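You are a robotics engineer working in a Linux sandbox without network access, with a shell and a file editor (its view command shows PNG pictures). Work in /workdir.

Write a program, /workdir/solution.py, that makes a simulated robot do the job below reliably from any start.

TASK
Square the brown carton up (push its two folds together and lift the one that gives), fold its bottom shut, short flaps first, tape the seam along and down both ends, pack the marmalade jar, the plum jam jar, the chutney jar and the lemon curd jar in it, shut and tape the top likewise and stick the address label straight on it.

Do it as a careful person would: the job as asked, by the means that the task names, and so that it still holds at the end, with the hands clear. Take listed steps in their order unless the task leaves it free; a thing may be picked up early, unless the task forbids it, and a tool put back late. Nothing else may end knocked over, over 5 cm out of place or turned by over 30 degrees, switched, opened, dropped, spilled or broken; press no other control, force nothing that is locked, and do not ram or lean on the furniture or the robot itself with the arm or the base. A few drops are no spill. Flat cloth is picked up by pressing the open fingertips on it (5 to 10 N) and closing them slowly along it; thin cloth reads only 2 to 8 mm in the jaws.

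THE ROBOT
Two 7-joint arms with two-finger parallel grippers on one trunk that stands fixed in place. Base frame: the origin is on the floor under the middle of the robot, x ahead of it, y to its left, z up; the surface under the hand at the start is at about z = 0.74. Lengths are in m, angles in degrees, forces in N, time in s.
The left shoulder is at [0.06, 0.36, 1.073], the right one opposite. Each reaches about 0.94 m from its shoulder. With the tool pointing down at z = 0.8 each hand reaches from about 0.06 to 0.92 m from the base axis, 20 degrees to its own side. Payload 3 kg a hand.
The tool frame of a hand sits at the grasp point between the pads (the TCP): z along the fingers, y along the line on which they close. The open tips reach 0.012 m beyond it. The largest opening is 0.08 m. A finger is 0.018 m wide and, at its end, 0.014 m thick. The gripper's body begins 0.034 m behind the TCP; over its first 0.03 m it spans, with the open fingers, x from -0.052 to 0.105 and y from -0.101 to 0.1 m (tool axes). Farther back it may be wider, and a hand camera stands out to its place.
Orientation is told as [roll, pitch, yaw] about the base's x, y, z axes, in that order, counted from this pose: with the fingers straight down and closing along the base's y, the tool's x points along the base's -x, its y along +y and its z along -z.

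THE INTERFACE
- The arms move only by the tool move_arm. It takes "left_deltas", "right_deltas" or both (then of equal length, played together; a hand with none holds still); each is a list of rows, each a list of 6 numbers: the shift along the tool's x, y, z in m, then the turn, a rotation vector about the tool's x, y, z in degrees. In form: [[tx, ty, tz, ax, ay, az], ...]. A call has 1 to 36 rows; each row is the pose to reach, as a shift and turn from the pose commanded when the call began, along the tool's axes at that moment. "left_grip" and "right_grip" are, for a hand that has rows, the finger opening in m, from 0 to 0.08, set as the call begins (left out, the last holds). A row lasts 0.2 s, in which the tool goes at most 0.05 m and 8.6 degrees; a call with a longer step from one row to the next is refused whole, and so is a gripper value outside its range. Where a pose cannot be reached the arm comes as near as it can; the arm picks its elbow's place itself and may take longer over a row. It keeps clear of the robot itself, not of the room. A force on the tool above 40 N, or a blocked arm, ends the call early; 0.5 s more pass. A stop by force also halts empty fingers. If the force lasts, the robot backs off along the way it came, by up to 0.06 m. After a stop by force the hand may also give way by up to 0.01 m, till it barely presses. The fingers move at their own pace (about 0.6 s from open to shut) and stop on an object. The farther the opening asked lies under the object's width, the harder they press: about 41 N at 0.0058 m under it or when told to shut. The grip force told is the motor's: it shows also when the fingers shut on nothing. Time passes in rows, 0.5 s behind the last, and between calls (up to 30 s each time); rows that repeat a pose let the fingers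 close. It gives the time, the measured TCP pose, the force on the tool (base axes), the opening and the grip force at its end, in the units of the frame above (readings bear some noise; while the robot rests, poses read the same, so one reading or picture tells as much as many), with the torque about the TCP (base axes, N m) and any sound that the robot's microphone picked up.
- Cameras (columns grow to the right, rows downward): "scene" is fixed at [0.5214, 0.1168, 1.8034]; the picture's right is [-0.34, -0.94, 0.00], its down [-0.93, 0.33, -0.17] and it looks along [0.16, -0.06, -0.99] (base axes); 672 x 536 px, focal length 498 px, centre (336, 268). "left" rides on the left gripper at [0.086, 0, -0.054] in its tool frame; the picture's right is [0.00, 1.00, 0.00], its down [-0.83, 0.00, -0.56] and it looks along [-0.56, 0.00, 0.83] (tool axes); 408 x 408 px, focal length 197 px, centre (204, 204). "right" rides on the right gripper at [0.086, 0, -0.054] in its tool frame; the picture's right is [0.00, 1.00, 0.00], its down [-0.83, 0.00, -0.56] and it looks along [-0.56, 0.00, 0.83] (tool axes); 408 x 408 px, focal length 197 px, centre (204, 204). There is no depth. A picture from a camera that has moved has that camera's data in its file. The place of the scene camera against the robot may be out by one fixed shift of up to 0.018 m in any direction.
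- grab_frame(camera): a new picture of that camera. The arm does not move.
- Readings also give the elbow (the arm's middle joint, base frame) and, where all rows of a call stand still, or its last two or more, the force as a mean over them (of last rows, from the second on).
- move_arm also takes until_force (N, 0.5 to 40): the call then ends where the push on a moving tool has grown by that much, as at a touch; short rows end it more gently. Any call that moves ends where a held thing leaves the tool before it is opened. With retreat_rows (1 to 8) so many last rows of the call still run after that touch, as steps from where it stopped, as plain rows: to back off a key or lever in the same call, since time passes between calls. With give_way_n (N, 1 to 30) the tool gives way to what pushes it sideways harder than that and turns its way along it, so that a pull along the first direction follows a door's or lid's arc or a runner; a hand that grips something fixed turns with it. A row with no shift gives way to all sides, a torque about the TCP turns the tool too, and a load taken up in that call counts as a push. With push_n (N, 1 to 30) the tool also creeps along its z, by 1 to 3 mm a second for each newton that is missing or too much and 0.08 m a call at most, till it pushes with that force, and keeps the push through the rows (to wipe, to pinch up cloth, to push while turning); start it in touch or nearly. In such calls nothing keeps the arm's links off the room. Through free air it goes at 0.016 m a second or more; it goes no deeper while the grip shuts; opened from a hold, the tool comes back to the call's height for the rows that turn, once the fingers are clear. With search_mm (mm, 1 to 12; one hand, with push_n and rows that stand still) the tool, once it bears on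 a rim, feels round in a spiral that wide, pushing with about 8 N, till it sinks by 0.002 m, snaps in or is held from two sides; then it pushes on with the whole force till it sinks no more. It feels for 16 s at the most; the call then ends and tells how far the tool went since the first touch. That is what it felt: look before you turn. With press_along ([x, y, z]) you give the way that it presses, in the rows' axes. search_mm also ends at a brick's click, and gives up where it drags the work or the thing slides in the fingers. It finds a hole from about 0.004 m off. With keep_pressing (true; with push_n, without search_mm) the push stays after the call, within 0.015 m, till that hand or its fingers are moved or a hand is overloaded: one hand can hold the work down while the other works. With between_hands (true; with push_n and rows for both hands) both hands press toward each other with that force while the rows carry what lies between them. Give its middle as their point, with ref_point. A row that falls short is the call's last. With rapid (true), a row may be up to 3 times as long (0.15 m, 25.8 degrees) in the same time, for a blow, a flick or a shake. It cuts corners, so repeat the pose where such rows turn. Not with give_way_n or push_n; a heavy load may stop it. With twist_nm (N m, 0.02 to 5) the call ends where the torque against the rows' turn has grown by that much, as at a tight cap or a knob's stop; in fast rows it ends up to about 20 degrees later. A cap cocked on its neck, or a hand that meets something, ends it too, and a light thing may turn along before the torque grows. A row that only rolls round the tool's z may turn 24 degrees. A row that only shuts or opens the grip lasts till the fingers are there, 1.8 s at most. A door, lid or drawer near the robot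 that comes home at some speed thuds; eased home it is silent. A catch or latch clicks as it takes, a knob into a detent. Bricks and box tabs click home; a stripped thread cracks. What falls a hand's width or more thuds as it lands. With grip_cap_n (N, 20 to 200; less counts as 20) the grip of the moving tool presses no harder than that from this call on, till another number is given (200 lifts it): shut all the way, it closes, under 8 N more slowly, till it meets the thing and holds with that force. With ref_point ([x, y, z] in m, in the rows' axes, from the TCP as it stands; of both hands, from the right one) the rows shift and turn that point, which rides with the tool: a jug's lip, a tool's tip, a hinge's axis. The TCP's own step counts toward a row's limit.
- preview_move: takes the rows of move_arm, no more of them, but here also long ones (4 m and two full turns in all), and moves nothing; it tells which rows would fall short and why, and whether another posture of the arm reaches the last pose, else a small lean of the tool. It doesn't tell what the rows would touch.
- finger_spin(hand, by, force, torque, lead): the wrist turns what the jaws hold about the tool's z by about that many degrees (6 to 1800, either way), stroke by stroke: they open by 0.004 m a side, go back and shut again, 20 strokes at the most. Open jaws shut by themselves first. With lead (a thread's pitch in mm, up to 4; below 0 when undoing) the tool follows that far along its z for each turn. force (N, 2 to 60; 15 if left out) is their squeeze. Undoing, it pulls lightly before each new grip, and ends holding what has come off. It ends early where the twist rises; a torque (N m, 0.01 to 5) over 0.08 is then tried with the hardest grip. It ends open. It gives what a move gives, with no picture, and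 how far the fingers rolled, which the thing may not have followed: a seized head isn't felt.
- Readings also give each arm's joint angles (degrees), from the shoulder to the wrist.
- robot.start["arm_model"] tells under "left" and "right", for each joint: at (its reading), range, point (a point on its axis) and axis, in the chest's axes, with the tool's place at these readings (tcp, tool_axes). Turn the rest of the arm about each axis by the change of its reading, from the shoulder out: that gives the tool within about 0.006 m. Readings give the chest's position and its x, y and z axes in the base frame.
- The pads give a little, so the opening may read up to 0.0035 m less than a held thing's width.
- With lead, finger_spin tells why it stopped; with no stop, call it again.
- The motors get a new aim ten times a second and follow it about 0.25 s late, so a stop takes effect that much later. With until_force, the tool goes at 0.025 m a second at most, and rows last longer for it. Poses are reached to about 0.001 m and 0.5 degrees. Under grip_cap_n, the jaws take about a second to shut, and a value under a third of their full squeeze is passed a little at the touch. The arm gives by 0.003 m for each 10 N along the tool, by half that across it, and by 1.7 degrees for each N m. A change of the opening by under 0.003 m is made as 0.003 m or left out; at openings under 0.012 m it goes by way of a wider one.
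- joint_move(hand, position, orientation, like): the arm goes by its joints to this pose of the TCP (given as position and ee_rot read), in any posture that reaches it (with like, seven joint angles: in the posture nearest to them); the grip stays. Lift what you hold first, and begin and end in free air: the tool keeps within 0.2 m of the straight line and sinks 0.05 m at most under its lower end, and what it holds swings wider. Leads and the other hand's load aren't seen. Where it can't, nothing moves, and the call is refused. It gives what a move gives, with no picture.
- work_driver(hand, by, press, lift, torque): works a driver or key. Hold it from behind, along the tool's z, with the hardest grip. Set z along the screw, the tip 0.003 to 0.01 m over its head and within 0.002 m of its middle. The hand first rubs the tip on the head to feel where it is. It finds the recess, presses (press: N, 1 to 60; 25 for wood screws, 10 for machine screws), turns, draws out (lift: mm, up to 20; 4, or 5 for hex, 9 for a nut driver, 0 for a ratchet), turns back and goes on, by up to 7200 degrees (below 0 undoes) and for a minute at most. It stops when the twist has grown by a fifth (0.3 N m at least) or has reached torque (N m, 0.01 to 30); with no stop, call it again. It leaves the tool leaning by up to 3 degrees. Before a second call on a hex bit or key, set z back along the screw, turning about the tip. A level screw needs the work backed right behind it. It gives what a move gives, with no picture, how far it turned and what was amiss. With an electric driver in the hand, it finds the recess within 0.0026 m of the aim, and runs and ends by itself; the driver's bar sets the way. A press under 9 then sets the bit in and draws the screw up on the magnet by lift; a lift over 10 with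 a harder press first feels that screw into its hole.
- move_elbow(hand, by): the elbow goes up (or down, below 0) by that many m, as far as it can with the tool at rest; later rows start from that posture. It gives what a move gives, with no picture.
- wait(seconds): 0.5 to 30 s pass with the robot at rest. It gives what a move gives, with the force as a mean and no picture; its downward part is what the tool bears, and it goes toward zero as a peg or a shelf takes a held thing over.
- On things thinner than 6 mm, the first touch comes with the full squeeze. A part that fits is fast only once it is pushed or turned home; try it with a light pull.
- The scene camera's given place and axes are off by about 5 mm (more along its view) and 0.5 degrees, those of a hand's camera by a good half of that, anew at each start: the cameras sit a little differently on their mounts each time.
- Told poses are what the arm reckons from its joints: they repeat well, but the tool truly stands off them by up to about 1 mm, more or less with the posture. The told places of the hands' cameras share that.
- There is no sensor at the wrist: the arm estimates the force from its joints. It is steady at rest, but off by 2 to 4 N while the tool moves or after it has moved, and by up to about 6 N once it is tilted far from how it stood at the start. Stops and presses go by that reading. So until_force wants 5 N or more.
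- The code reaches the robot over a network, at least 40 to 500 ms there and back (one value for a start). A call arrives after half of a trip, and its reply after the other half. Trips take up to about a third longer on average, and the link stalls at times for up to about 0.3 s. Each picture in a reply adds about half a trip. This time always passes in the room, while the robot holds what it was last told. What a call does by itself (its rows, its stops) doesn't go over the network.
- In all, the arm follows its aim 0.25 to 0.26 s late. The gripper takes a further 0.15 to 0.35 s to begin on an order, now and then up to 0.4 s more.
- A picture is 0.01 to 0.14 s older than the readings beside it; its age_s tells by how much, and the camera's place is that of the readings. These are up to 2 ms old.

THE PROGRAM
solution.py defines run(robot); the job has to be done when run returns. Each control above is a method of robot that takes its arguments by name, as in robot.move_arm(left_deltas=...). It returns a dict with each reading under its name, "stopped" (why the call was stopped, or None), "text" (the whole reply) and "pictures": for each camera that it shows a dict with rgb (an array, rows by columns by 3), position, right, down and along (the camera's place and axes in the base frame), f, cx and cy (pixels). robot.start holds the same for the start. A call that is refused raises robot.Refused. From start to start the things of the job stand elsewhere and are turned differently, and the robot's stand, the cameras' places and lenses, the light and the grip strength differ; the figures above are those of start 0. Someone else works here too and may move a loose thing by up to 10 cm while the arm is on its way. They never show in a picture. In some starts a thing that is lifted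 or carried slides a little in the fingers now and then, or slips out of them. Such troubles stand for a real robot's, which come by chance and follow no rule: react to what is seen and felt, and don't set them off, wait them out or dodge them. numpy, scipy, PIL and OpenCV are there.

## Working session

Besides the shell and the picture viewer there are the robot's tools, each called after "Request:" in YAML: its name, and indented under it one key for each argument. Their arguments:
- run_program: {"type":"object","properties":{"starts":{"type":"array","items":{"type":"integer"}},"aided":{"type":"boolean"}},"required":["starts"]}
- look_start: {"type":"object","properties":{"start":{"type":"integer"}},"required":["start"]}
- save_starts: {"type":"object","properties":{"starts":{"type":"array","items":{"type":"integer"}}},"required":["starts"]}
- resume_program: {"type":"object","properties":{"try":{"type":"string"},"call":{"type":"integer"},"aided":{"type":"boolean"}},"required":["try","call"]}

Start 0 reads:
t: 0.0
left_position: [0.5645, 0.2191, 1.0656]
left_ee_rot: [0.0, 0.0, 0.1]
left_ft_force: [0.0, 0.0, 0.0]
left_ft_torque: [0.0, 0.0, 0.0]
left_finger_gap: 0.0801
left_grasp_force: 0.1
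left_joint angles: [10.7, -3.6, 4.8, 123.7, 0.3, 59.9, 15.4]
left_elbow: [0.119, 0.342, 1.3939]
right_position: [0.5738, -0.2103, 1.0616]
right_ee_rot: [0.0, 0.0, 0.0]
right_ft_force: [0.0, 0.0, 0.0]
right_ft_torque: [0.0, 0.0, 0.0]
right_finger_gap: 0.0801
right_grasp_force: 0.1
right_joint angles: [11.8, -1.6, 4.4, 121.9, 0.1, 59.7, 16.1]
right_elbow: [0.1311, -0.339, 1.3911]
chest position: [0.0001, -0.0, 1.0729]
chest axes: [[1.0, 0.0004, 0.0], [-0.0004, 1.0, 0.0], [0.0, 0.0, 1.0]]
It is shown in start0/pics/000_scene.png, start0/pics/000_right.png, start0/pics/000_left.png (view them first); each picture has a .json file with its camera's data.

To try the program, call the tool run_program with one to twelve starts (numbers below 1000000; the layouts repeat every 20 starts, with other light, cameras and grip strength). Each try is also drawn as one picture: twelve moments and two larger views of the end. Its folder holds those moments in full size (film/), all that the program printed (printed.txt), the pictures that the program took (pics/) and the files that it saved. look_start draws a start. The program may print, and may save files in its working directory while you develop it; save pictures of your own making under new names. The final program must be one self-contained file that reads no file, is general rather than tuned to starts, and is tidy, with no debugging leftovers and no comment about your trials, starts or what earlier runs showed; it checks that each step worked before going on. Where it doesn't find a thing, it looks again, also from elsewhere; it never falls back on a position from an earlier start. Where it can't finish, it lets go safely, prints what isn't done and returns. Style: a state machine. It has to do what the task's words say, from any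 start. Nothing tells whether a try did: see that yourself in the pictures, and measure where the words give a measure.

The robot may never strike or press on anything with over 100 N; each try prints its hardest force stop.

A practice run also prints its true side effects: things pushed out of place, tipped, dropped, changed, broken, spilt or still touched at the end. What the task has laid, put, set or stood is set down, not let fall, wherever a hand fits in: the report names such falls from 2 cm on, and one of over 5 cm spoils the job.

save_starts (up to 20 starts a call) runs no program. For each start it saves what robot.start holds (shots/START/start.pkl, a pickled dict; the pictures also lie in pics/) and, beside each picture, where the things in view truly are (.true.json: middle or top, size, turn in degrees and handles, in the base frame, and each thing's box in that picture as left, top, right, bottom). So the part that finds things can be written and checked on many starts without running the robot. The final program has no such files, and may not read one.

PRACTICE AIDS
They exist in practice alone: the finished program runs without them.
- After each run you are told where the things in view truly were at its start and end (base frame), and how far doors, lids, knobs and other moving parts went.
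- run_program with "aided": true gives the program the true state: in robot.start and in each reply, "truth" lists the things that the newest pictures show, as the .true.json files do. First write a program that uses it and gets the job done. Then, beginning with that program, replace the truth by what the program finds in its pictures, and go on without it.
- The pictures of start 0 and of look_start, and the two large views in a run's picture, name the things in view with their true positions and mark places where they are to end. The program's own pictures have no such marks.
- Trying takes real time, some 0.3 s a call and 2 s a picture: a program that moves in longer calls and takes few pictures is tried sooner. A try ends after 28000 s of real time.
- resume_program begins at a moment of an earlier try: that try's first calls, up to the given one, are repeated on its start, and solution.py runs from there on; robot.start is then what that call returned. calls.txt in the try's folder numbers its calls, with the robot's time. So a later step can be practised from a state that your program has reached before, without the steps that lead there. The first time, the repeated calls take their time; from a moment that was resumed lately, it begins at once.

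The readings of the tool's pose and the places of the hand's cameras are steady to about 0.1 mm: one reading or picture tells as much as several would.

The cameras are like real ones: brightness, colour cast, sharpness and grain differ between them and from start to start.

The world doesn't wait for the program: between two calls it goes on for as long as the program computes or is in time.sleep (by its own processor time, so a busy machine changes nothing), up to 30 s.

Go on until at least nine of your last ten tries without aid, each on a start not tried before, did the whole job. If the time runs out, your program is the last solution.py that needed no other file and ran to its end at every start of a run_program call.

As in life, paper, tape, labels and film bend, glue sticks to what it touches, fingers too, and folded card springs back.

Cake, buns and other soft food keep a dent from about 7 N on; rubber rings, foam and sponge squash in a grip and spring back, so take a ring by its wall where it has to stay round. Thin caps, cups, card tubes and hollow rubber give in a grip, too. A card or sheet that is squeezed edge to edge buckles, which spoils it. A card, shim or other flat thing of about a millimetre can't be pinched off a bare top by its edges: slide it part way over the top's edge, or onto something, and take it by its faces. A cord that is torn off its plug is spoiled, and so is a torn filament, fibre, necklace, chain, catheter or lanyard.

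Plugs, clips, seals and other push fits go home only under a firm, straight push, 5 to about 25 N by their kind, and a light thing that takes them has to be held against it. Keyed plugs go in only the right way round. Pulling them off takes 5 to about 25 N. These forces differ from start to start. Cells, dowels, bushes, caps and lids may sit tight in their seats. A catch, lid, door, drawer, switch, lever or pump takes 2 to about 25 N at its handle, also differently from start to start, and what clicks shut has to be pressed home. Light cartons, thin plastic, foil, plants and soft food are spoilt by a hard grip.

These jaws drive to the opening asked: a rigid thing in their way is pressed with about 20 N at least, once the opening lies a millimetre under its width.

```bash
cd /workdir; ls -laR . | head -50; cat start0/pics/*.json; nproc; free -g; python3 -V
```

```text
.:
total 16
drwxr-xr-x  4 agent agent 4096 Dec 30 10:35 .
drwxr-xr-x 22 root  root  4096 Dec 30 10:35 ..
drwxr-xr-x  2 agent agent 4096 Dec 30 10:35 pics
drwxr-xr-x  3 agent agent 4096 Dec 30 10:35 start0

./pics:
total 8
drwxr-xr-x 2 agent agent 4096 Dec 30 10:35 .
drwxr-xr-x 4 agent agent 4096 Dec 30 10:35 ..

./start0:
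total 12
drwxr-xr-x 3 agent agent 4096 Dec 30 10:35 .
drwxr-xr-x 4 agent agent 4096 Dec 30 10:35 ..
drwxr-xr-x 2 agent agent 4096 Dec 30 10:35 pics

./start0/pics:
total 1000
drwxr-xr-x 2 agent agent   4096 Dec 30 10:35 .
drwxr-xr-x 3 agent agent   4096 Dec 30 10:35 ..
-rw-r--r-- 1 agent agent    191 Jan  1  1970 000_left.json
-rw-r--r-- 1 agent agent 263249 Jan  1  1970 000_left.png
-rw-r--r-- 1 agent agent    196 Jan  1  1970 000_right.json
-rw-r--r-- 1 agent agent 261961 Jan  1  1970 000_right.png
-rw-r--r-- 1 agent agent    198 Jan  1  1970 000_scene.json
-rw-r--r-- 1 agent agent 472186 Jan  1  1970 000_scene.png
{"position": [0.4785, 0.2196, 1.119], "right": [-0.002, 1.0, -0.0014], "down": [0.8264, 0.0025, 0.5631], "along": [0.5631, 0.0, -0.8264], "f": 196.7, "cx": 204.0, "cy": 204.0, "age_s": 0.023}{"position": [0.488, -0.2107, 1.1166], "right": [-0.0013, 1.0, -0.0018], "down": [0.8266, 0.002, 0.5629], "along": [0.5629, -0.0008, -0.8266], "f": 196.7, "cx": 204.0, "cy": 204.0, "age_s": 0.052}{"position": [0.5214, 0.1168, 1.8034], "right": [-0.3369, -0.9415, 0.0], "down": [-0.9278, 0.332, -0.1702], "along": [0.1602, -0.0573, -0.9854], "f": 497.5, "cx": 336.0, "cy": 268.0, "age_s": 0.086}2
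               total        used        free      shared  buff/cache   available
Mem:               3           0           3           0           0           3
Swap:              0           0           0
Python 3.13.15
```

View /workdir/start0/pics/000_scene.png

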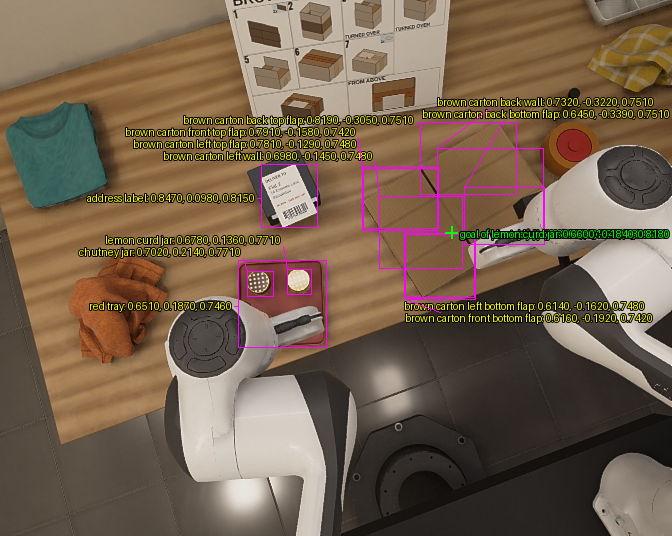

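View /workdir/start0/pics/000_left.png

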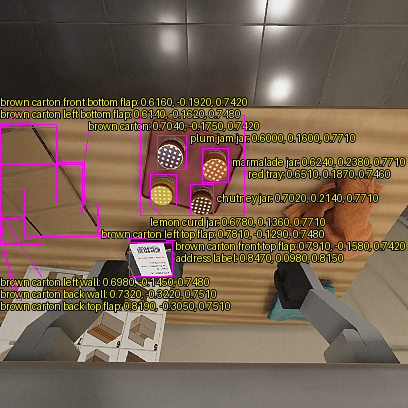

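View /workdir/start0/pics/000_right.png

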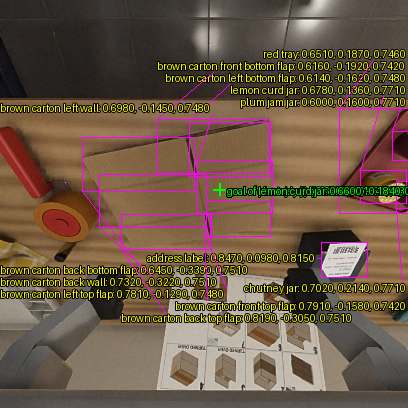

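Request:
save_starts:
  starts: [0,1,2,3,4,5,6,7,8,9,10,11,12,13,14,15,16,17,18,19]

```text
shots/0: start.pkl, pics/000_scene.true.json, pics/000_right.true.json, pics/000_left.true.json
shots/1: start.pkl, pics/000_scene.true.json, pics/000_right.true.json, pics/000_left.true.json
shots/2: start.pkl, pics/000_scene.true.json, pics/000_right.true.json, pics/000_left.true.json
shots/3: start.pkl, pics/000_scene.true.json, pics/000_right.true.json, pics/000_left.true.json
shots/4: start.pkl, pics/000_scene.true.json, pics/000_right.true.json, pics/000_left.true.json
shots/5: start.pkl, pics/000_scene.true.json, pics/000_right.true.json, pics/000_left.true.json
shots/6: start.pkl, pics/000_scene.true.json, pics/000_right.true.json, pics/000_left.true.json
shots/7: start.pkl, pics/000_scene.true.json, pics/000_right.true.json, pics/000_left.true.json
shots/8: start.pkl, pics/000_scene.true.json, pics/000_right.true.json, pics/000_left.true.json
shots/9: start.pkl, pics/000_scene.true.json, pics/000_right.true.json, pics/000_left.true.json
shots/10: start.pkl, pics/000_scene.true.json, pics/000_right.true.json, pics/000_left.true.json
shots/11: start.pkl, pics/000_scene.true.json, pics/000_right.true.json, pics/000_left.true.json
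shots/12: start.pkl, pics/000_scene.true.json, pics/000_right.true.json, pics/000_left.true.json
shots/13: start.pkl, pics/000_scene.true.json, pics/000_right.true.json, pics/000_left.true.json
shots/14: start.pkl, pics/000_scene.true.json, pics/000_right.true.json, pics/000_left.true.json
shots/15: start.pkl, pics/000_scene.true.json, pics/000_right.true.json, pics/000_left.true.json
shots/16: start.pkl, pics/000_scene.true.json, pics/000_right.true.json, pics/000_left.true.json
shots/17: start.pkl, pics/000_scene.true.json, pics/000_right.true.json, pics/000_left.true.json
shots/18: start.pkl, pics/000_scene.true.json, pics/000_right.true.json, pics/000_left.true.json
shots/19: start.pkl, pics/000_scene.true.json, pics/000_right.true.json, pics/000_left.true.json
```

```bash
cd /workdir; ls shots/0 shots/0/pics; for c in scene left right; do echo $c; cat shots/0/pics/000_$c.true.json; echo; done; python3 -c "
import pickle
d=pickle.load(open('shots/0/start.pkl','rb'))
for k,v in d.items():
    if k!='pictures': print(k,v)
"
```

```text
shots/0:
pics
start.pkl

shots/0/pics:
000_left.json
000_left.png
000_left.true.json
000_right.json
000_right.png
000_right.true.json
000_scene.json
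000_scene.png
000_scene.true.json
scene
{"time_s": 0.0, "things": [{"name": "brown carton", "centre": [0.704, -0.175, 0.742], "size": [0.21, 0.101, 0.004], "yaw": -79.0, "tilt": 0, "foot_top_z": [0.74, 0.743]}, {"name": "marmalade jar", "centre": [0.624, 0.238, 0.771], "size": [0.047, 0.047, 0.054], "yaw": -119.0, "tilt": 0, "foot_top_z": [0.744, 0.798]}, {"name": "brown carton inside", "top": [0.66, -0.184, 0.818], "size": [0.198, 0.138], "yaw": -79.0}, {"name": "plum jam jar", "centre": [0.6, 0.16, 0.771], "size": [0.047, 0.047, 0.054], "yaw": -110.0, "tilt": 0, "foot_top_z": [0.744, 0.798]}, {"name": "chutney jar", "centre": [0.702, 0.214, 0.771], "size": [0.047, 0.047, 0.054], "yaw": -101.0, "tilt": 0, "foot_top_z": [0.744, 0.798], "box": [247, 271, 273, 296]}, {"name": "lemon curd jar", "centre": [0.678, 0.136, 0.771], "size": [0.047, 0.047, 0.054], "yaw": -92.0, "tilt": 0, "foot_top_z": [0.744, 0.798], "box": [287, 269, 311, 294]}, {"name": "address label", "centre": [0.847, 0.098, 0.815], "size": [0.076, 0.114, 0.0], "yaw": -85.0, "tilt": 0, "foot_top_z": [0.814, 0.816], "box": [261, 164, 317, 227]}, {"name": "brown carton left bottom flap", "centre": [0.614, -0.162, 0.748], "handles": [[0.59, -0.191, 0.749]], "moves": "turns", "axis": [0.19, -0.98, 0.03], "pivot": [0.652, -0.154, 0.748], "now": 0.0, "shut_open": [90.0, 0.0], "box": [404, 233, 474, 297]}, {"name": "brown carton front bottom flap", "centre": [0.616, -0.192, 0.742], "handles": [[0.581, -0.164, 0.742]], "moves": "turns", "axis": [-0.19, 0.98, 0.0], "pivot": [0.654, -0.185, 0.742], "now": 0.0, "shut_open": [90.0, 0.0], "box": [405, 234, 475, 299]}, {"name": "red tray", "centre": [0.651, 0.187, 0.746], "size": [0.18, 0.18, 0.012], "yaw": -107.0, "tilt": 0, "foot_top_z": [0.74, 0.752], "box": [238, 260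, 326, 347]}, {"name": "brown carton left wall", "centre": [0.698, -0.145, 0.748], "moves": "turns", "axis": [-0.98, -0.19, 0.0], "pivot": [0.712, -0.219, 0.749], "now": 2.0, "shut_open": [90.0, 0.0], "box": [379, 196, 462, 268]}, {"name": "brown carton back bottom flap", "centre": [0.645, -0.339, 0.751], "handles": [[0.622, -0.378, 0.751]], "moves": "turns", "axis": [0.19, -0.98, 0.0], "pivot": [0.682, -0.332, 0.751], "now": 0.0, "shut_open": [90.0, 0.0], "box": [464, 187, 544, 244]}, {"name": "brown carton back wall", "centre": [0.732, -0.322, 0.751], "moves": "turns", "axis": [-0.98, -0.19, 0.0], "pivot": [0.752, -0.425, 0.749], "now": 178.0, "shut_open": [90.0, 0.0], "box": [437, 148, 543, 234]}, {"name": "brown carton left top flap", "centre": [0.781, -0.129, 0.748], "handles": [[0.81, -0.124, 0.748]], "moves": "turns", "axis": [-0.19, 0.98, -0.03], "pivot": [0.744, -0.137, 0.748], "now": 0.0, "shut_open": [90.0, 0.0], "box": [363, 168, 437, 230]}, {"name": "brown carton front top flap", "centre": [0.791, -0.158, 0.742], "handles": [[0.82, -0.152, 0.742]], "moves": "turns", "axis": [0.19, -0.98, 0.0], "pivot": [0.753, -0.165, 0.742], "now": 0.0, "shut_open": [90.0, 0.0], "box": [362, 167, 438, 228]}, {"name": "brown carton back top flap", "centre": [0.819, -0.305, 0.751], "handles": [[0.849, -0.3, 0.751]], "moves": "turns", "axis": [-0.19, 0.98, 0.0], "pivot": [0.782, -0.313, 0.751], "now": 0.0, "shut_open": [90.0, 0.0], "box": [420, 122, 516, 194]}]}
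left
{"time_s": 0.0, "things": [{"name": "brown carton", "centre": [0.704, -0.175, 0.742], "size": [0.21, 0.101, 0.004], "yaw": -79.0, "tilt": 0, "foot_top_z": [0.74, 0.743], "box": [56, 162, 84, 203]}, {"name": "marmalade jar", "centre": [0.624, 0.238, 0.771], "size": [0.047, 0.047, 0.054], "yaw": -119.0, "tilt": 0, "foot_top_z": [0.744, 0.798], "box": [202, 148, 228, 182]}, {"name": "brown carton inside", "top": [0.66, -0.184, 0.818], "size": [0.198, 0.138], "yaw": -79.0}, {"name": "plum jam jar", "centre": [0.6, 0.16, 0.771], "size": [0.047, 0.047, 0.054], "yaw": -110.0, "tilt": 0, "foot_top_z": [0.744, 0.798], "box": [157, 135, 186, 169]}, {"name": "chutney jar", "centre": [0.702, 0.214, 0.771], "size": [0.047, 0.047, 0.054], "yaw": -101.0, "tilt": 0, "foot_top_z": [0.744, 0.798], "box": [190, 184, 213, 215]}, {"name": "lemon curd jar", "centre": [0.678, 0.136, 0.771], "size": [0.047, 0.047, 0.054], "yaw": -92.0, "tilt": 0, "foot_top_z": [0.744, 0.798], "box": [150, 174, 176, 205]}, {"name": "address label", "centre": [0.847, 0.098, 0.815], "size": [0.076, 0.114, 0.0], "yaw": -85.0, "tilt": 0, "foot_top_z": [0.814, 0.816], "box": [129, 242, 172, 276]}, {"name": "brown carton left bottom flap", "centre": [0.614, -0.162, 0.748], "handles": [[0.59, -0.191, 0.749]], "moves": "turns", "axis": [0.19, -0.98, 0.03], "pivot": [0.652, -0.154, 0.748], "now": 0.0, "shut_open": [90.0, 0.0], "box": [0, 127, 57, 177]}, {"name": "brown carton front bottom flap", "centre": [0.616, -0.192, 0.742], "handles": [[0.581, -0.164, 0.742]], "moves": "turns", "axis": [-0.19, 0.98, 0.0], "pivot": [0.654, -0.185, 0.742], "now": 0.0, "shut_open": [90.0, 0.0], "box": [0, 124, 56, 163]}, {"name": "red tray", "centre": [0.651, 0.187, 0.746], "size": [0.18, 0.18, 0.012], "yaw": -107.0, "tilt": 0, "foot_top_z":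 [0.74, 0.752], "box": [140, 115, 244, 215]}, {"name": "brown carton left wall", "centre": [0.698, -0.145, 0.748], "moves": "turns", "axis": [-0.98, -0.19, 0.0], "pivot": [0.712, -0.219, 0.749], "now": 2.0, "shut_open": [90.0, 0.0], "box": [0, 164, 82, 213]}, {"name": "brown carton back bottom flap", "centre": [0.645, -0.339, 0.751], "handles": [[0.622, -0.378, 0.751]], "moves": "turns", "axis": [0.19, -0.98, 0.0], "pivot": [0.682, -0.332, 0.751], "now": 0.0, "shut_open": [90.0, 0.0]}, {"name": "brown carton back wall", "centre": [0.732, -0.322, 0.751], "moves": "turns", "axis": [-0.98, -0.19, 0.0], "pivot": [0.752, -0.425, 0.749], "now": 178.0, "shut_open": [90.0, 0.0], "box": [0, 189, 24, 218]}, {"name": "brown carton left top flap", "centre": [0.781, -0.129, 0.748], "handles": [[0.81, -0.124, 0.748]], "moves": "turns", "axis": [-0.19, 0.98, -0.03], "pivot": [0.744, -0.137, 0.748], "now": 0.0, "shut_open": [90.0, 0.0], "box": [24, 203, 97, 236]}, {"name": "brown carton front top flap", "centre": [0.791, -0.158, 0.742], "handles": [[0.82, -0.152, 0.742]], "moves": "turns", "axis": [0.19, -0.98, 0.0], "pivot": [0.753, -0.165, 0.742], "now": 0.0, "shut_open": [90.0, 0.0], "box": [24, 203, 98, 236]}, {"name": "brown carton back top flap", "centre": [0.819, -0.305, 0.751], "handles": [[0.849, -0.3, 0.751]], "moves": "turns", "axis": [-0.19, 0.98, 0.0], "pivot": [0.782, -0.313, 0.751], "now": 0.0, "shut_open": [90.0, 0.0], "box": [0, 215, 43, 244]}]}
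right
{"time_s": 0.0, "things": [{"name": "brown carton", "centre": [0.704, -0.175, 0.742], "size": [0.21, 0.101, 0.004], "yaw": -79.0, "tilt": 0, "foot_top_z": [0.74, 0.743]}, {"name": "marmalade jar", "centre": [0.624, 0.238, 0.771], "size": [0.047, 0.047, 0.054], "yaw": -119.0, "tilt": 0, "foot_top_z": [0.744, 0.798]}, {"name": "brown carton inside", "top": [0.66, -0.184, 0.818], "size": [0.198, 0.138], "yaw": -79.0}, {"name": "plum jam jar", "centre": [0.6, 0.16, 0.771], "size": [0.047, 0.047, 0.054], "yaw": -110.0, "tilt": 0, "foot_top_z": [0.744, 0.798], "box": [392, 131, 408, 160]}, {"name": "chutney jar", "centre": [0.702, 0.214, 0.771], "size": [0.047, 0.047, 0.054], "yaw": -101.0, "tilt": 0, "foot_top_z": [0.744, 0.798], "box": [396, 181, 408, 208]}, {"name": "lemon curd jar", "centre": [0.678, 0.136, 0.771], "size": [0.047, 0.047, 0.054], "yaw": -92.0, "tilt": 0, "foot_top_z": [0.744, 0.798], "box": [360, 170, 406, 203]}, {"name": "address label", "centre": [0.847, 0.098, 0.815], "size": [0.076, 0.114, 0.0], "yaw": -85.0, "tilt": 0, "foot_top_z": [0.814, 0.816], "box": [321, 242, 367, 277]}, {"name": "brown carton left bottom flap", "centre": [0.614, -0.162, 0.748], "handles": [[0.59, -0.191, 0.749]], "moves": "turns", "axis": [0.19, -0.98, 0.03], "pivot": [0.652, -0.154, 0.748], "now": 0.0, "shut_open": [90.0, 0.0], "box": [189, 122, 270, 176]}, {"name": "brown carton front bottom flap", "centre": [0.616, -0.192, 0.742], "handles": [[0.581, -0.164, 0.742]], "moves": "turns", "axis": [-0.19, 0.98, 0.0], "pivot": [0.654, -0.185, 0.742], "now": 0.0, "shut_open": [90.0, 0.0], "box": [157, 119, 269, 173]}, {"name": "red tray", "centre": [0.651, 0.187, 0.746], "size": [0.18, 0.18, 0.012], "yaw": -107.0, "tilt": 0, "foot_top_z": [0.74, 0.752], "box": [339, 108, 408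, 213]}, {"name": "brown carton left wall", "centre": [0.698, -0.145, 0.748], "moves": "turns", "axis": [-0.98, -0.19, 0.0], "pivot": [0.712, -0.219, 0.749], "now": 2.0, "shut_open": [90.0, 0.0], "box": [197, 161, 272, 213]}, {"name": "brown carton back bottom flap", "centre": [0.645, -0.339, 0.751], "handles": [[0.622, -0.378, 0.751]], "moves": "turns", "axis": [0.19, -0.98, 0.0], "pivot": [0.682, -0.332, 0.751], "now": 0.0, "shut_open": [90.0, 0.0], "box": [82, 137, 194, 191]}, {"name": "brown carton back wall", "centre": [0.732, -0.322, 0.751], "moves": "turns", "axis": [-0.98, -0.19, 0.0], "pivot": [0.752, -0.425, 0.749], "now": 178.0, "shut_open": [90.0, 0.0], "box": [99, 174, 206, 227]}, {"name": "brown carton left top flap", "centre": [0.781, -0.129, 0.748], "handles": [[0.81, -0.124, 0.748]], "moves": "turns", "axis": [-0.19, 0.98, -0.03], "pivot": [0.744, -0.137, 0.748], "now": 0.0, "shut_open": [90.0, 0.0], "box": [206, 201, 270, 236]}, {"name": "brown carton front top flap", "centre": [0.791, -0.158, 0.742], "handles": [[0.82, -0.152, 0.742]], "moves": "turns", "axis": [0.19, -0.98, 0.0], "pivot": [0.753, -0.165, 0.742], "now": 0.0, "shut_open": [90.0, 0.0], "box": [204, 213, 211, 236]}, {"name": "brown carton back top flap", "centre": [0.819, -0.305, 0.751], "handles": [[0.849, -0.3, 0.751]], "moves": "turns", "axis": [-0.19, 0.98, 0.0], "pivot": [0.782, -0.313, 0.751], "now": 0.0, "shut_open": [90.0, 0.0], "box": [121, 214, 210, 249]}]}
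stopped None
text t: 0.0
left_position: [0.5645, 0.2191, 1.0656]
left_ee_rot: [0.0, 0.0, 0.1]
left_ft_force: [0.0, 0.0, 0.0]
left_ft_torque: [0.0, 0.0, 0.0]
left_finger_gap: 0.0801
left_grasp_force: 0.1
left_joint angles: [10.7, -3.6, 4.8, 123.7, 0.3, 59.9, 15.4]
left_elbow: [0.119, 0.342, 1.3939]
right_position: [0.5738, -0.2103, 1.0616]
right_ee_rot: [0.0, 0.0, 0.0]
right_ft_force: [0.0, 0.0, 0.0]
right_ft_torque: [0.0, 0.0, 0.0]
right_finger_gap: 0.0801
right_grasp_force: 0.1
right_joint angles: [11.8, -1.6, 4.4, 121.9, 0.1, 59.7, 16.1]
right_elbow: [0.1311, -0.339, 1.3911]
chest position: [0.0001, -0.0, 1.0729]
chest axes: [[1.0, 0.0004, 0.0], [-0.0004, 1.0, 0.0], [0.0, 0.0, 1.0]]
t 0.0
left_position [0.5645, 0.2191, 1.0656]
left_ee_rot [0.0, 0.0, 0.1]
left_ft_force [0.0, 0.0, 0.0]
left_ft_torque [0.0, 0.0, 0.0]
left_finger_gap 0.0801
left_grasp_force 0.1
left_joint angles [10.7, -3.6, 4.8, 123.7, 0.3, 59.9, 15.4]
left_elbow [0.119, 0.342, 1.3939]
right_position [0.5738, -0.2103, 1.0616]
right_ee_rot [0.0, 0.0, 0.0]
right_ft_force [0.0, 0.0, 0.0]
right_ft_torque [0.0, 0.0, 0.0]
right_finger_gap 0.0801
right_grasp_force 0.1
right_joint angles [11.8, -1.6, 4.4, 121.9, 0.1, 59.7, 16.1]
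right_elbow [0.1311, -0.339, 1.3911]
chest position [0.0001, -0.0, 1.0729]
chest axes [[1.0, 0.0004, 0.0], [-0.0004, 1.0, 0.0], [0.0, 0.0, 1.0]]
arm_model {'left': {'at': [10.72, -3.64, 4.84, 123.68, 0.33, 59.95, 15.44], 'range': [[-164.0, 164.0], [-99.0, 99.0], [-164.0, 164.0], [6.0, 174.0], [-164.0, 164.0], [-33.0, 179.0], [-209.0, 119.0]], 'point': [[0.06, 0.36, 0.0], [0.06, 0.36, 0.0], [0.0403, 0.3637, 0.3154], [0.1196, 0.3416, 0.3206], [0.4798, 0.2421, 0.1997], [0.4798, 0.2421, 0.1997], [0.5646, 0.2188, 0.0927]], 'axis': [[0.0, 0.0, -1.0], [0.186, 0.9826, 0.0], [0.0624, -0.0118, -0.998], [0.268, 0.9634, 0.0054], [-0.8346, 0.2294, 0.5008], [0.2652, 0.9642, 0.0003], [-0.0001, -0.0003, 1.0]], 'slides': [False, False, False, False, False, False, False], 'tcp': [0.5646, 0.2188, -0.0073], 'tool_axes': [[-1.0, -0.0011, -0.0001], [-0.0011, 1.0, 0.0003], [0.0001, 0.0003, -1.0]]}, 'right': {'at': [11.84, -1.55, 4.36, 121.86, 0.13, 59.7, 16.12], 'range': [[-164.0, 164.0], [-99.0, 99.0], [-164.0, 164.0], [6.0, 174.0], [-164.0, 164.0], [-33.0, 179.0], [-209.0, 119.0]], 'point': [[0.06, -0.36, 0.0], [0.06, -0.36, 0.0], [0.0516, -0.3618, 0.3159], [0.1308, -0.3387, 0.3181], [0.4892, -0.2349, 0.1956], [0.4892, -0.2349, 0.1956], [0.5737, -0.2105, 0.0885]], 'axis': [[0.0, 0.0, 1.0], [-0.2052, 0.9787, 0.0], [-0.0265, -0.0056, 0.9996], [-0.2789, 0.9603, -0.0021], [0.8293, 0.2398, -0.5047], [-0.2778, 0.9606, -0.0001], [-0.0002, -0.0001, -1.0]], 'slides': [False, False, False, False, False, False, False], 'tcp': [0.5737, -0.2105, -0.0115], 'tool_axes': [[-1.0, -0.0002, 0.0002], [-0.0002, 1.0, -0.0001], [-0.0002, -0.0001, -1.0]]}}
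```

```bash
cd /workdir; mkdir -p v; cat > mont.py <<'E'
import sys
from PIL import Image
def mont(files,out,cols,scale=1.0,crop=None):
    ims=[Image.open(f).convert('RGB') for f in files]
    if crop: ims=[i.crop(crop) for i in ims]
    ims=[i.resize((int(i.width*scale),int(i.height*scale)),Image.LANCZOS) for i in ims]
    w=max(i.width for i in ims);h=max(i.height for i in ims)
    rows=(len(ims)+cols-1)//cols
    M=Image.new('RGB',(w*cols,h*rows))
    for k,i in enumerate(ims): M.paste(i,((k%cols)*w,(k//cols)*h))
    M.save(out)
if __name__=='__main__':
    mont(sys.argv[4:],sys.argv[1],int(sys.argv[2]),float(sys.argv[3]))
E
python3 mont.py v/a.png 3 1 shots/{0,1,2,3,4,5}/pics/000_scene.png; python3 mont.py v/b.png 1 2.2 shots/0/pics/000_scene.png
```

```text
(no output)
```

View /workdir/v/a.png

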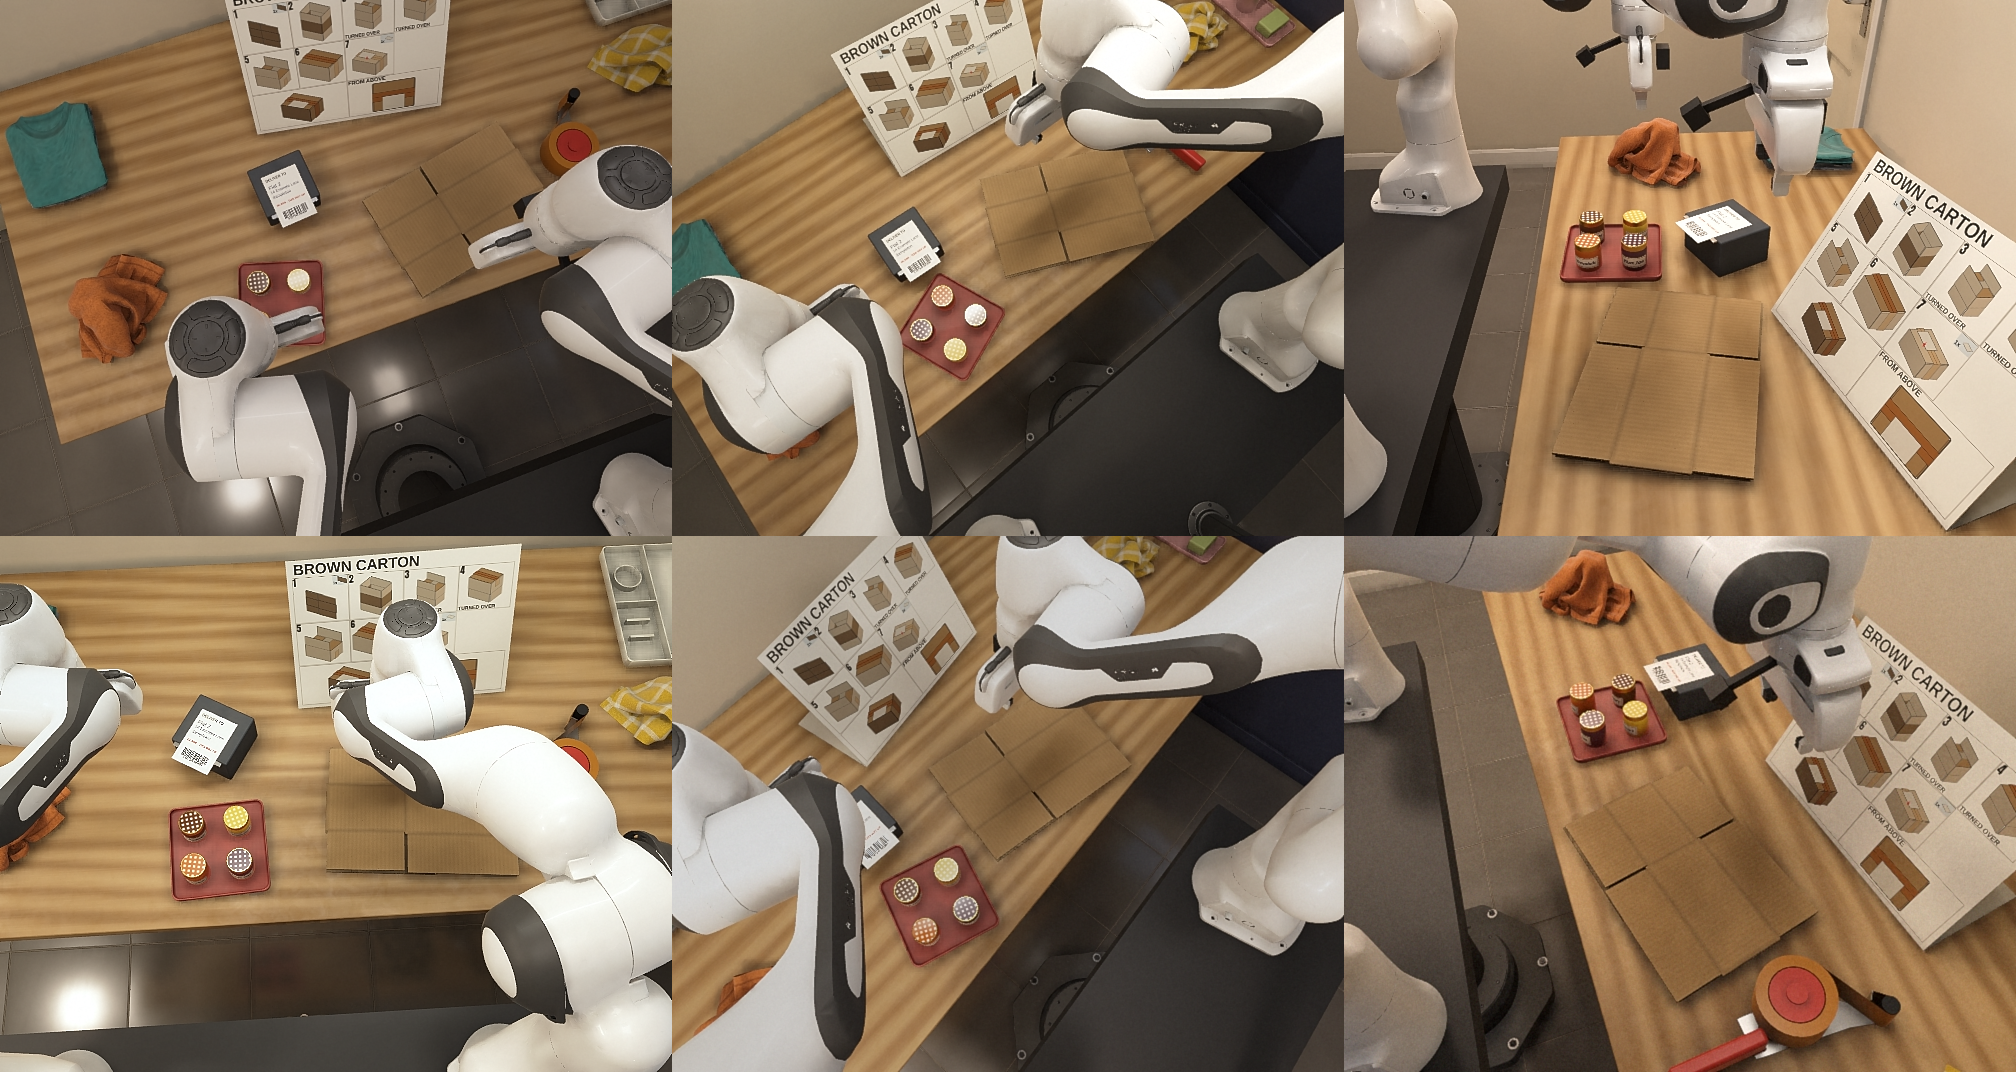

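View /workdir/v/b.png

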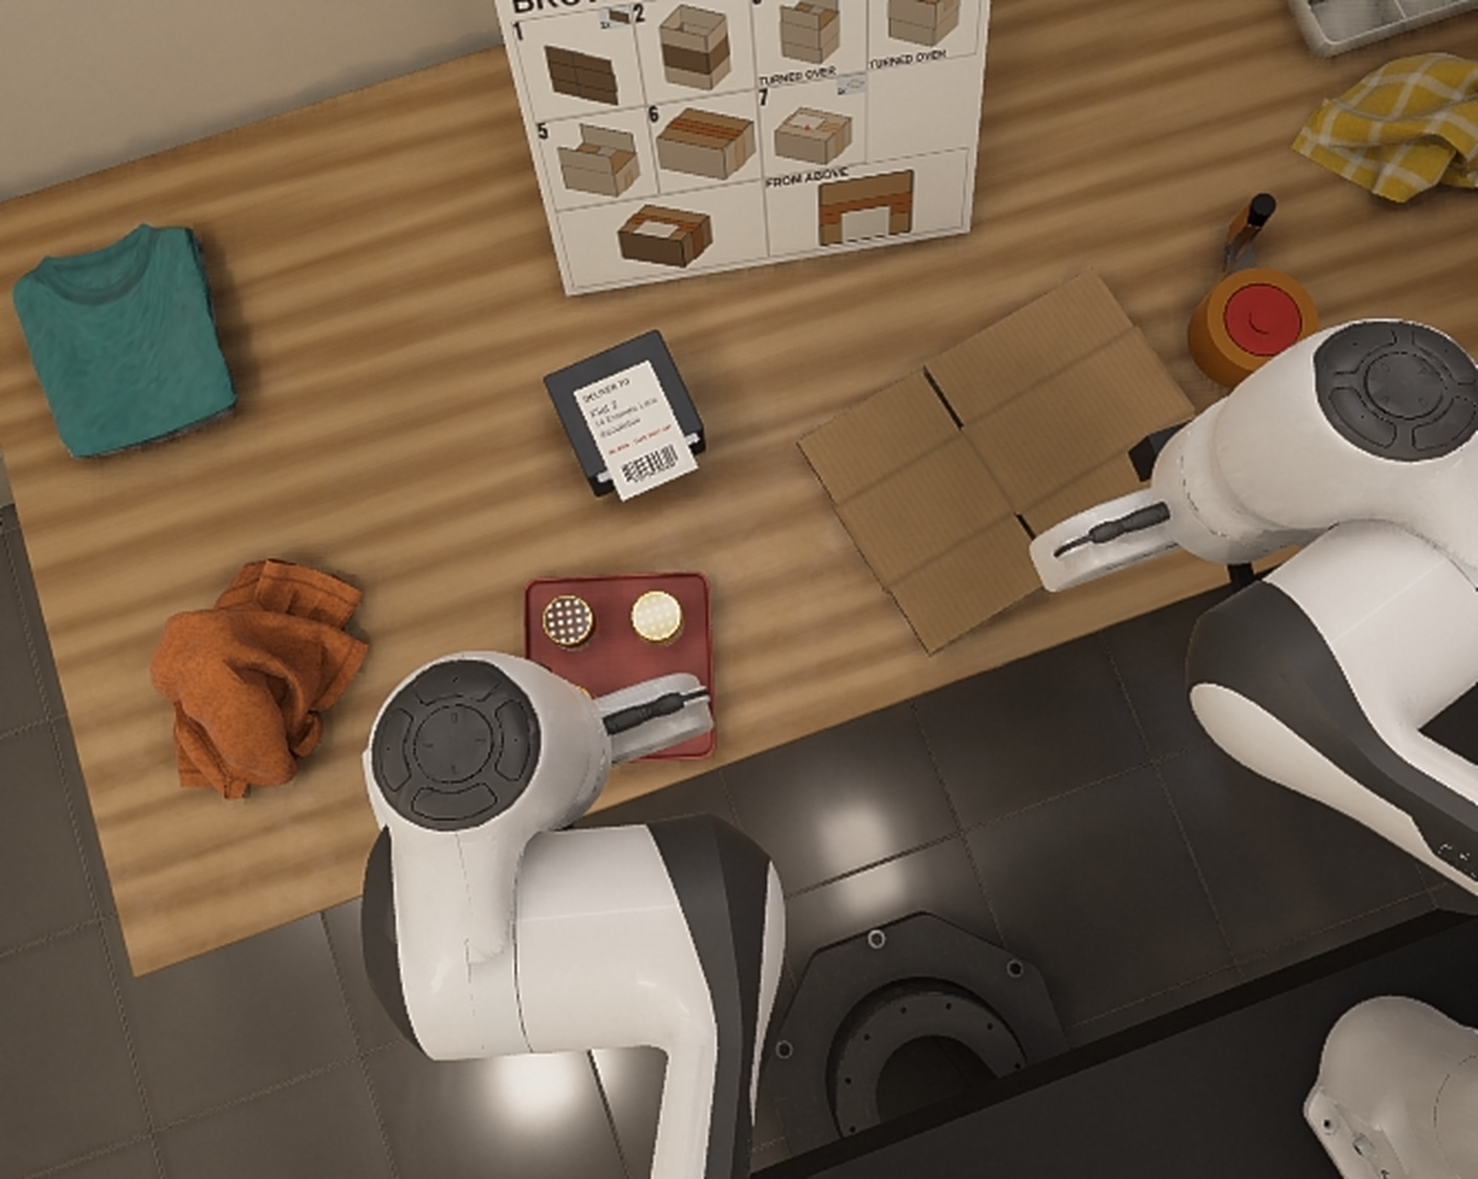

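```bash
cd /workdir; python3 mont.py v/a.png 3 1 shots/{6,7,8,9,10,11}/pics/000_scene.png;  python3 mont.py v/b.png 4 0.75 shots/{12,13,14,15,16,17,18,19}/pics/000_scene.png; python3 - <<'E'
import json,pickle
for s in range(20):
    T={}
    for c in ['scene','left','right']:
        for t in json.load(open(f'shots/{s}/pics/000_{c}.true.json'))['things']:
            T.setdefault(t['name'],t)
    d=pickle.load(open(f'shots/{s}/start.pkl','rb'))
    print(s,d['left_position'],d['right_position'],d['chest position'], d['pictures']['scene']['position'])
    for n in T:
        if 'flap' in n or 'wall' in n or 'jar' in n: continue
        t=T[n]; print('   ',n,t.get('centre',t.get('top')),t.get('size'),t.get('yaw'))
E
```

```text
0 [0.5645, 0.2191, 1.0656] [0.5738, -0.2103, 1.0616] [0.0001, -0.0, 1.0729] [0.5214 0.1168 1.8034]
    brown carton [0.704, -0.175, 0.742] [0.21, 0.101, 0.004] -79.0
    brown carton inside [0.66, -0.184, 0.818] [0.198, 0.138] -79.0
    address label [0.847, 0.098, 0.815] [0.076, 0.114, 0.0] -85.0
    red tray [0.651, 0.187, 0.746] [0.18, 0.18, 0.012] -107.0
1 [0.5148, 0.3269, 1.047] [0.5737, -0.1869, 1.073] [0.0, 0.0, 1.073] [0.2979 0.1492 1.74  ]
    brown carton [0.553, -0.146, 0.742] [0.21, 0.101, 0.004] -115.0
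    brown carton inside [0.512, -0.128, 0.818] [0.198, 0.138] -115.0
    address label [0.64, 0.129, 0.815] [0.076, 0.114, 0.0] -93.0
    orange t-shirt [0.558, 0.514, 0.772] None None
    red tray [0.471, 0.159, 0.746] [0.18, 0.18, 0.012] 111.0
2 [0.476, 0.2304, 1.0021] [0.617, -0.2056, 1.0674] [-0.0001, -0.0001, 1.0729] [ 0.4429 -0.8683  1.4084]
    brown carton [0.517, -0.138, 0.742] [0.21, 0.101, 0.004] -103.0
    brown carton inside [0.473, -0.127, 0.818] [0.198, 0.138] -103.0
    address label [0.596, 0.075, 0.815] [0.076, 0.114, 0.0] -64.0
    red tray [0.414, 0.103, 0.746] [0.18, 0.18, 0.012] -3.0
    label feeder [0.619, 0.086, 0.777] [0.12, 0.118, 0.075] -64.0
    carton leaflet [0.823, -0.265, 0.873] [0.42, 0.193, 0.265] -74.0
    orange t-shirt [0.508, 0.464, 0.772] None None
3 [0.5756, 0.268, 1.0893] [0.5954, -0.2032, 0.9937] [0.0, -0.0001, 1.0728] [ 0.0446 -0.0647  2.0679]
    brown carton [0.536, -0.194, 0.742] [0.21, 0.101, 0.004] -95.0
    brown carton inside [0.491, -0.19, 0.818] [0.198, 0.138] -95.0
    address label [0.663, 0.131, 0.815] [0.076, 0.114, 0.0] -120.0
    carton leaflet [0.863, -0.251, 0.873] [0.42, 0.193, 0.265] -88.0
4 [0.6156, 0.1248, 1.0642] [0.5475, -0.2996, 1.0372] [0.0001, -0.0001, 1.0731] [0.2884 0.0788 1.7092]
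    brown carton [0.537, -0.229, 0.742] [0.21, 0.101, 0.004] -104.0
    brown carton inside [0.494, -0.218, 0.818] [0.198, 0.138] -104.0
    address label [0.653, 0.034, 0.815] [0.076, 0.114, 0.0] -96.0
    label feeder [0.679, 0.031, 0.777] [0.12, 0.118, 0.075] -96.0
5 [0.6312, 0.2197, 1.0872] [0.64, -0.2735, 1.0502] [-0.0, -0.0001, 1.073] [ 0.336  -0.7124  1.5577]
    brown carton [0.498, -0.186, 0.742] [0.21, 0.101, 0.004] -77.0
    brown carton inside [0.454, -0.196, 0.818] [0.198, 0.138] -77.0
    address label [0.644, 0.118, 0.815] [0.076, 0.114, 0.0] -87.0
    carton leaflet [0.861, -0.288, 0.873] [0.42, 0.193, 0.265] -82.0
    label feeder [0.67, 0.12, 0.777] [0.12, 0.118, 0.075] -87.0
6 [0.5779, 0.2899, 1.0352] [0.6368, -0.2587, 1.0513] [0.0, 0.0002, 1.073] [ 0.0212 -0.0533  1.7247]
    brown carton inside [0.37, -0.14, 0.818] [0.198, 0.138] -90.0
    address label [0.539, 0.115, 0.815] [0.076, 0.114, 0.0] -90.0
    carton leaflet [0.76, -0.215, 0.873] [0.42, 0.193, 0.265] -90.0
    label feeder [0.565, 0.115, 0.777] [0.12, 0.118, 0.075] -90.0
    orange t-shirt [0.458, 0.514, 0.772] None None
    red tray [0.365, 0.105, 0.746] [0.18, 0.18, 0.012] -90.0
    red tape gun [0.44, -0.535, 0.769] [0.307, 0.125, 0.058] 10.0
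7 [0.6255, 0.2133, 0.9818] [0.5085, -0.2335, 1.0782] [0.0, 0.0001, 1.073] [0.2345 0.1372 1.7326]
    brown carton inside [0.476, -0.231, 0.818] [0.198, 0.138] -73.0
    address label [0.598, 0.05, 0.815] [0.076, 0.114, 0.0] -78.0
    label feeder [0.623, 0.055, 0.777] [0.12, 0.118, 0.075] -78.0
    red tray [0.409, 0.092, 0.746] [0.18, 0.18, 0.012] 169.0
    orange t-shirt [0.508, 0.464, 0.772] None None
8 [0.5767, 0.2793, 1.0198] [0.5737, -0.264, 1.0111] [0.0, 0.0001, 1.0729] [ 0.0509 -0.8572  1.7585]
    brown carton inside [0.397, -0.151, 0.818] [0.198, 0.138] -99.0
    address label [0.606, 0.144, 0.815] [0.076, 0.114, 0.0] -81.0
    label feeder [0.632, 0.149, 0.777] [0.12, 0.118, 0.075] -81.0
    carton leaflet [0.816, -0.249, 0.873] [0.42, 0.193, 0.265] -94.0
    orange t-shirt [0.508, 0.514, 0.772] None None
9 [0.5983, 0.2248, 1.0403] [0.5746, -0.1807, 1.0377] [-0.0, -0.0001, 1.0728] [0.2226 0.1986 1.6793]
    brown carton [0.44, -0.142, 0.742] [0.21, 0.101, 0.004] -98.0
    brown carton inside [0.396, -0.136, 0.818] [0.198, 0.138] -98.0
    address label [0.528, 0.059, 0.815] [0.076, 0.114, 0.0] -86.0
    carton leaflet [0.795, -0.147, 0.873] [0.42, 0.193, 0.265] -87.0
    label feeder [0.554, 0.06, 0.777] [0.12, 0.118, 0.075] -86.0
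10 [0.6416, 0.1981, 1.0213] [0.5385, -0.2956, 1.0478] [0.0001, 0.0001, 1.0731] [ 0.0585 -0.0987  1.6958]
    brown carton inside [0.425, -0.153, 0.818] [0.198, 0.138] -109.0
    address label [0.534, 0.095, 0.815] [0.076, 0.114, 0.0] -87.0
    label feeder [0.56, 0.096, 0.777] [0.12, 0.118, 0.075] -87.0
    carton leaflet [0.767, -0.27, 0.873] [0.42, 0.193, 0.265] -104.0
    red tape gun [0.442, -0.535, 0.769] [0.307, 0.125, 0.058] 17.0
11 [0.6479, 0.2097, 1.0607] [0.5383, -0.3323, 1.0135] [0.0002, -0.0001, 1.0732] [ 0.2608 -0.0141  1.7675]
    brown carton inside [0.378, -0.33, 0.818] [0.198, 0.138] 2.0
    address label [0.563, 0.066, 0.815] [0.076, 0.114, 0.0] -97.0
    label feeder [0.588, 0.062, 0.777] [0.12, 0.118, 0.075] -97.0
    red tape gun [0.451, -0.537, 0.769] [0.307, 0.125, 0.058] -14.0
    carton leaflet [0.807, -0.223, 0.873] [0.42, 0.193, 0.265] -85.0
12 [0.5979, 0.1728, 1.0375] [0.5584, -0.2722, 1.0014] [-0.0001, -0.0, 1.073] [0.2641 0.106  1.7081]
    brown carton [0.398, -0.196, 0.742] [0.21, 0.101, 0.004] -84.0
    brown carton inside [0.354, -0.201, 0.818] [0.198, 0.138] -84.0
    address label [0.559, 0.031, 0.815] [0.076, 0.114, 0.0] -90.0
    label feeder [0.585, 0.031, 0.777] [0.12, 0.118, 0.075] -90.0
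    carton leaflet [0.787, -0.169, 0.873] [0.42, 0.193, 0.265] -96.0
    red tape gun [0.442, -0.523, 0.769] [0.307, 0.125, 0.058] 14.0
13 [0.3991, 0.3926, 1.0027] [0.4073, -0.0514, 1.0852] [0.0001, -0.0, 1.0729] [0.3411 0.3452 1.7802]
    brown carton [0.518, -0.041, 0.742] [0.21, 0.101, 0.004] -106.0
    brown carton inside [0.475, -0.028, 0.818] [0.198, 0.138] -106.0
    address label [0.651, 0.201, 0.815] [0.076, 0.114, 0.0] -80.0
    red tray [0.463, 0.309, 0.746] [0.18, 0.18, 0.012] -101.0
    orange t-shirt [0.559, 0.614, 0.772] None None
14 [0.4394, 0.3244, 0.9951] [0.5726, -0.1444, 1.0333] [0.0, -0.0, 1.0731] [ 0.1408 -0.1454  2.1088]
    brown carton [0.491, -0.128, 0.742] [0.21, 0.101, 0.004] -74.0
    brown carton inside [0.448, -0.14, 0.818] [0.198, 0.138] -74.0
    address label [0.6, 0.134, 0.815] [0.076, 0.114, 0.0] -105.0
    red tray [0.419, 0.211, 0.746] [0.18, 0.18, 0.012] 72.0
    orange t-shirt [0.508, 0.514, 0.772] None None
    carton leaflet [0.833, -0.14, 0.873] [0.42, 0.193, 0.265] -93.0
15 [0.5761, 0.3629, 1.0032] [0.5185, -0.1593, 1.0317] [-0.0, 0.0001, 1.073] [ 0.1979 -0.6951  1.4904]
    brown carton inside [0.37, -0.14, 0.818] [0.198, 0.138] -90.0
    address label [0.539, 0.115, 0.815] [0.076, 0.114, 0.0] -90.0
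    orange t-shirt [0.458, 0.514, 0.772] None None
    carton leaflet [0.76, -0.215, 0.873] [0.42, 0.193, 0.265] -90.0
    label feeder [0.565, 0.115, 0.777] [0.12, 0.118, 0.075] -90.0
16 [0.6345, 0.1347, 1.0594] [0.5565, -0.3348, 1.015] [-0.0003, 0.0, 1.0731] [ 0.085  -0.689   1.5482]
    brown carton inside [0.407, -0.221, 0.818] [0.198, 0.138] -76.0
    address label [0.54, -0.004, 0.815] [0.076, 0.114, 0.0] -97.0
    carton leaflet [0.798, -0.32, 0.873] [0.42, 0.193, 0.265] -91.0
    label feeder [0.566, -0.007, 0.777] [0.12, 0.118, 0.075] -97.0
17 [0.5037, 0.123, 1.014] [0.4964, -0.3712, 1.08] [0.0001, 0.0, 1.0731] [ 0.2805 -0.4168  1.7864]
    brown carton [0.392, -0.244, 0.742] [0.21, 0.101, 0.004] -100.0
    brown carton inside [0.348, -0.236, 0.818] [0.198, 0.138] -100.0
    address label [0.541, 0.006, 0.815] [0.076, 0.114, 0.0] -85.0
    label feeder [0.567, 0.008, 0.777] [0.12, 0.118, 0.075] -85.0
    red tray [0.361, -0.002, 0.746] [0.18, 0.18, 0.012] 87.0
    orange t-shirt [0.458, 0.414, 0.772] None None
    carton leaflet [0.791, -0.358, 0.873] [0.42, 0.193, 0.265] -82.0
18 [0.6119, 0.3174, 1.0768] [0.5402, -0.2234, 1.0774] [0.0001, 0.0001, 1.073] [0.0329 0.0402 1.759 ]
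    brown carton inside [0.37, -0.18, 0.818] [0.198, 0.138] -98.0
    address label [0.547, 0.102, 0.815] [0.076, 0.114, 0.0] -98.0
    carton leaflet [0.783, -0.201, 0.873] [0.42, 0.193, 0.265] -91.0
    orange t-shirt [0.459, 0.464, 0.772] None None
    label feeder [0.572, 0.099, 0.777] [0.12, 0.118, 0.075] -98.0
19 [0.5869, 0.3564, 1.0617] [0.5937, -0.2294, 0.9966] [0.0003, -0.0001, 1.073] [ 0.3235 -0.1509  1.7978]
    brown carton inside [0.468, -0.133, 0.818] [0.198, 0.138] -58.0
    address label [0.612, 0.106, 0.815] [0.076, 0.114, 0.0] -102.0
    carton leaflet [0.854, -0.162, 0.873] [0.42, 0.193, 0.265] -82.0
    orange t-shirt [0.508, 0.514, 0.772] None None
```

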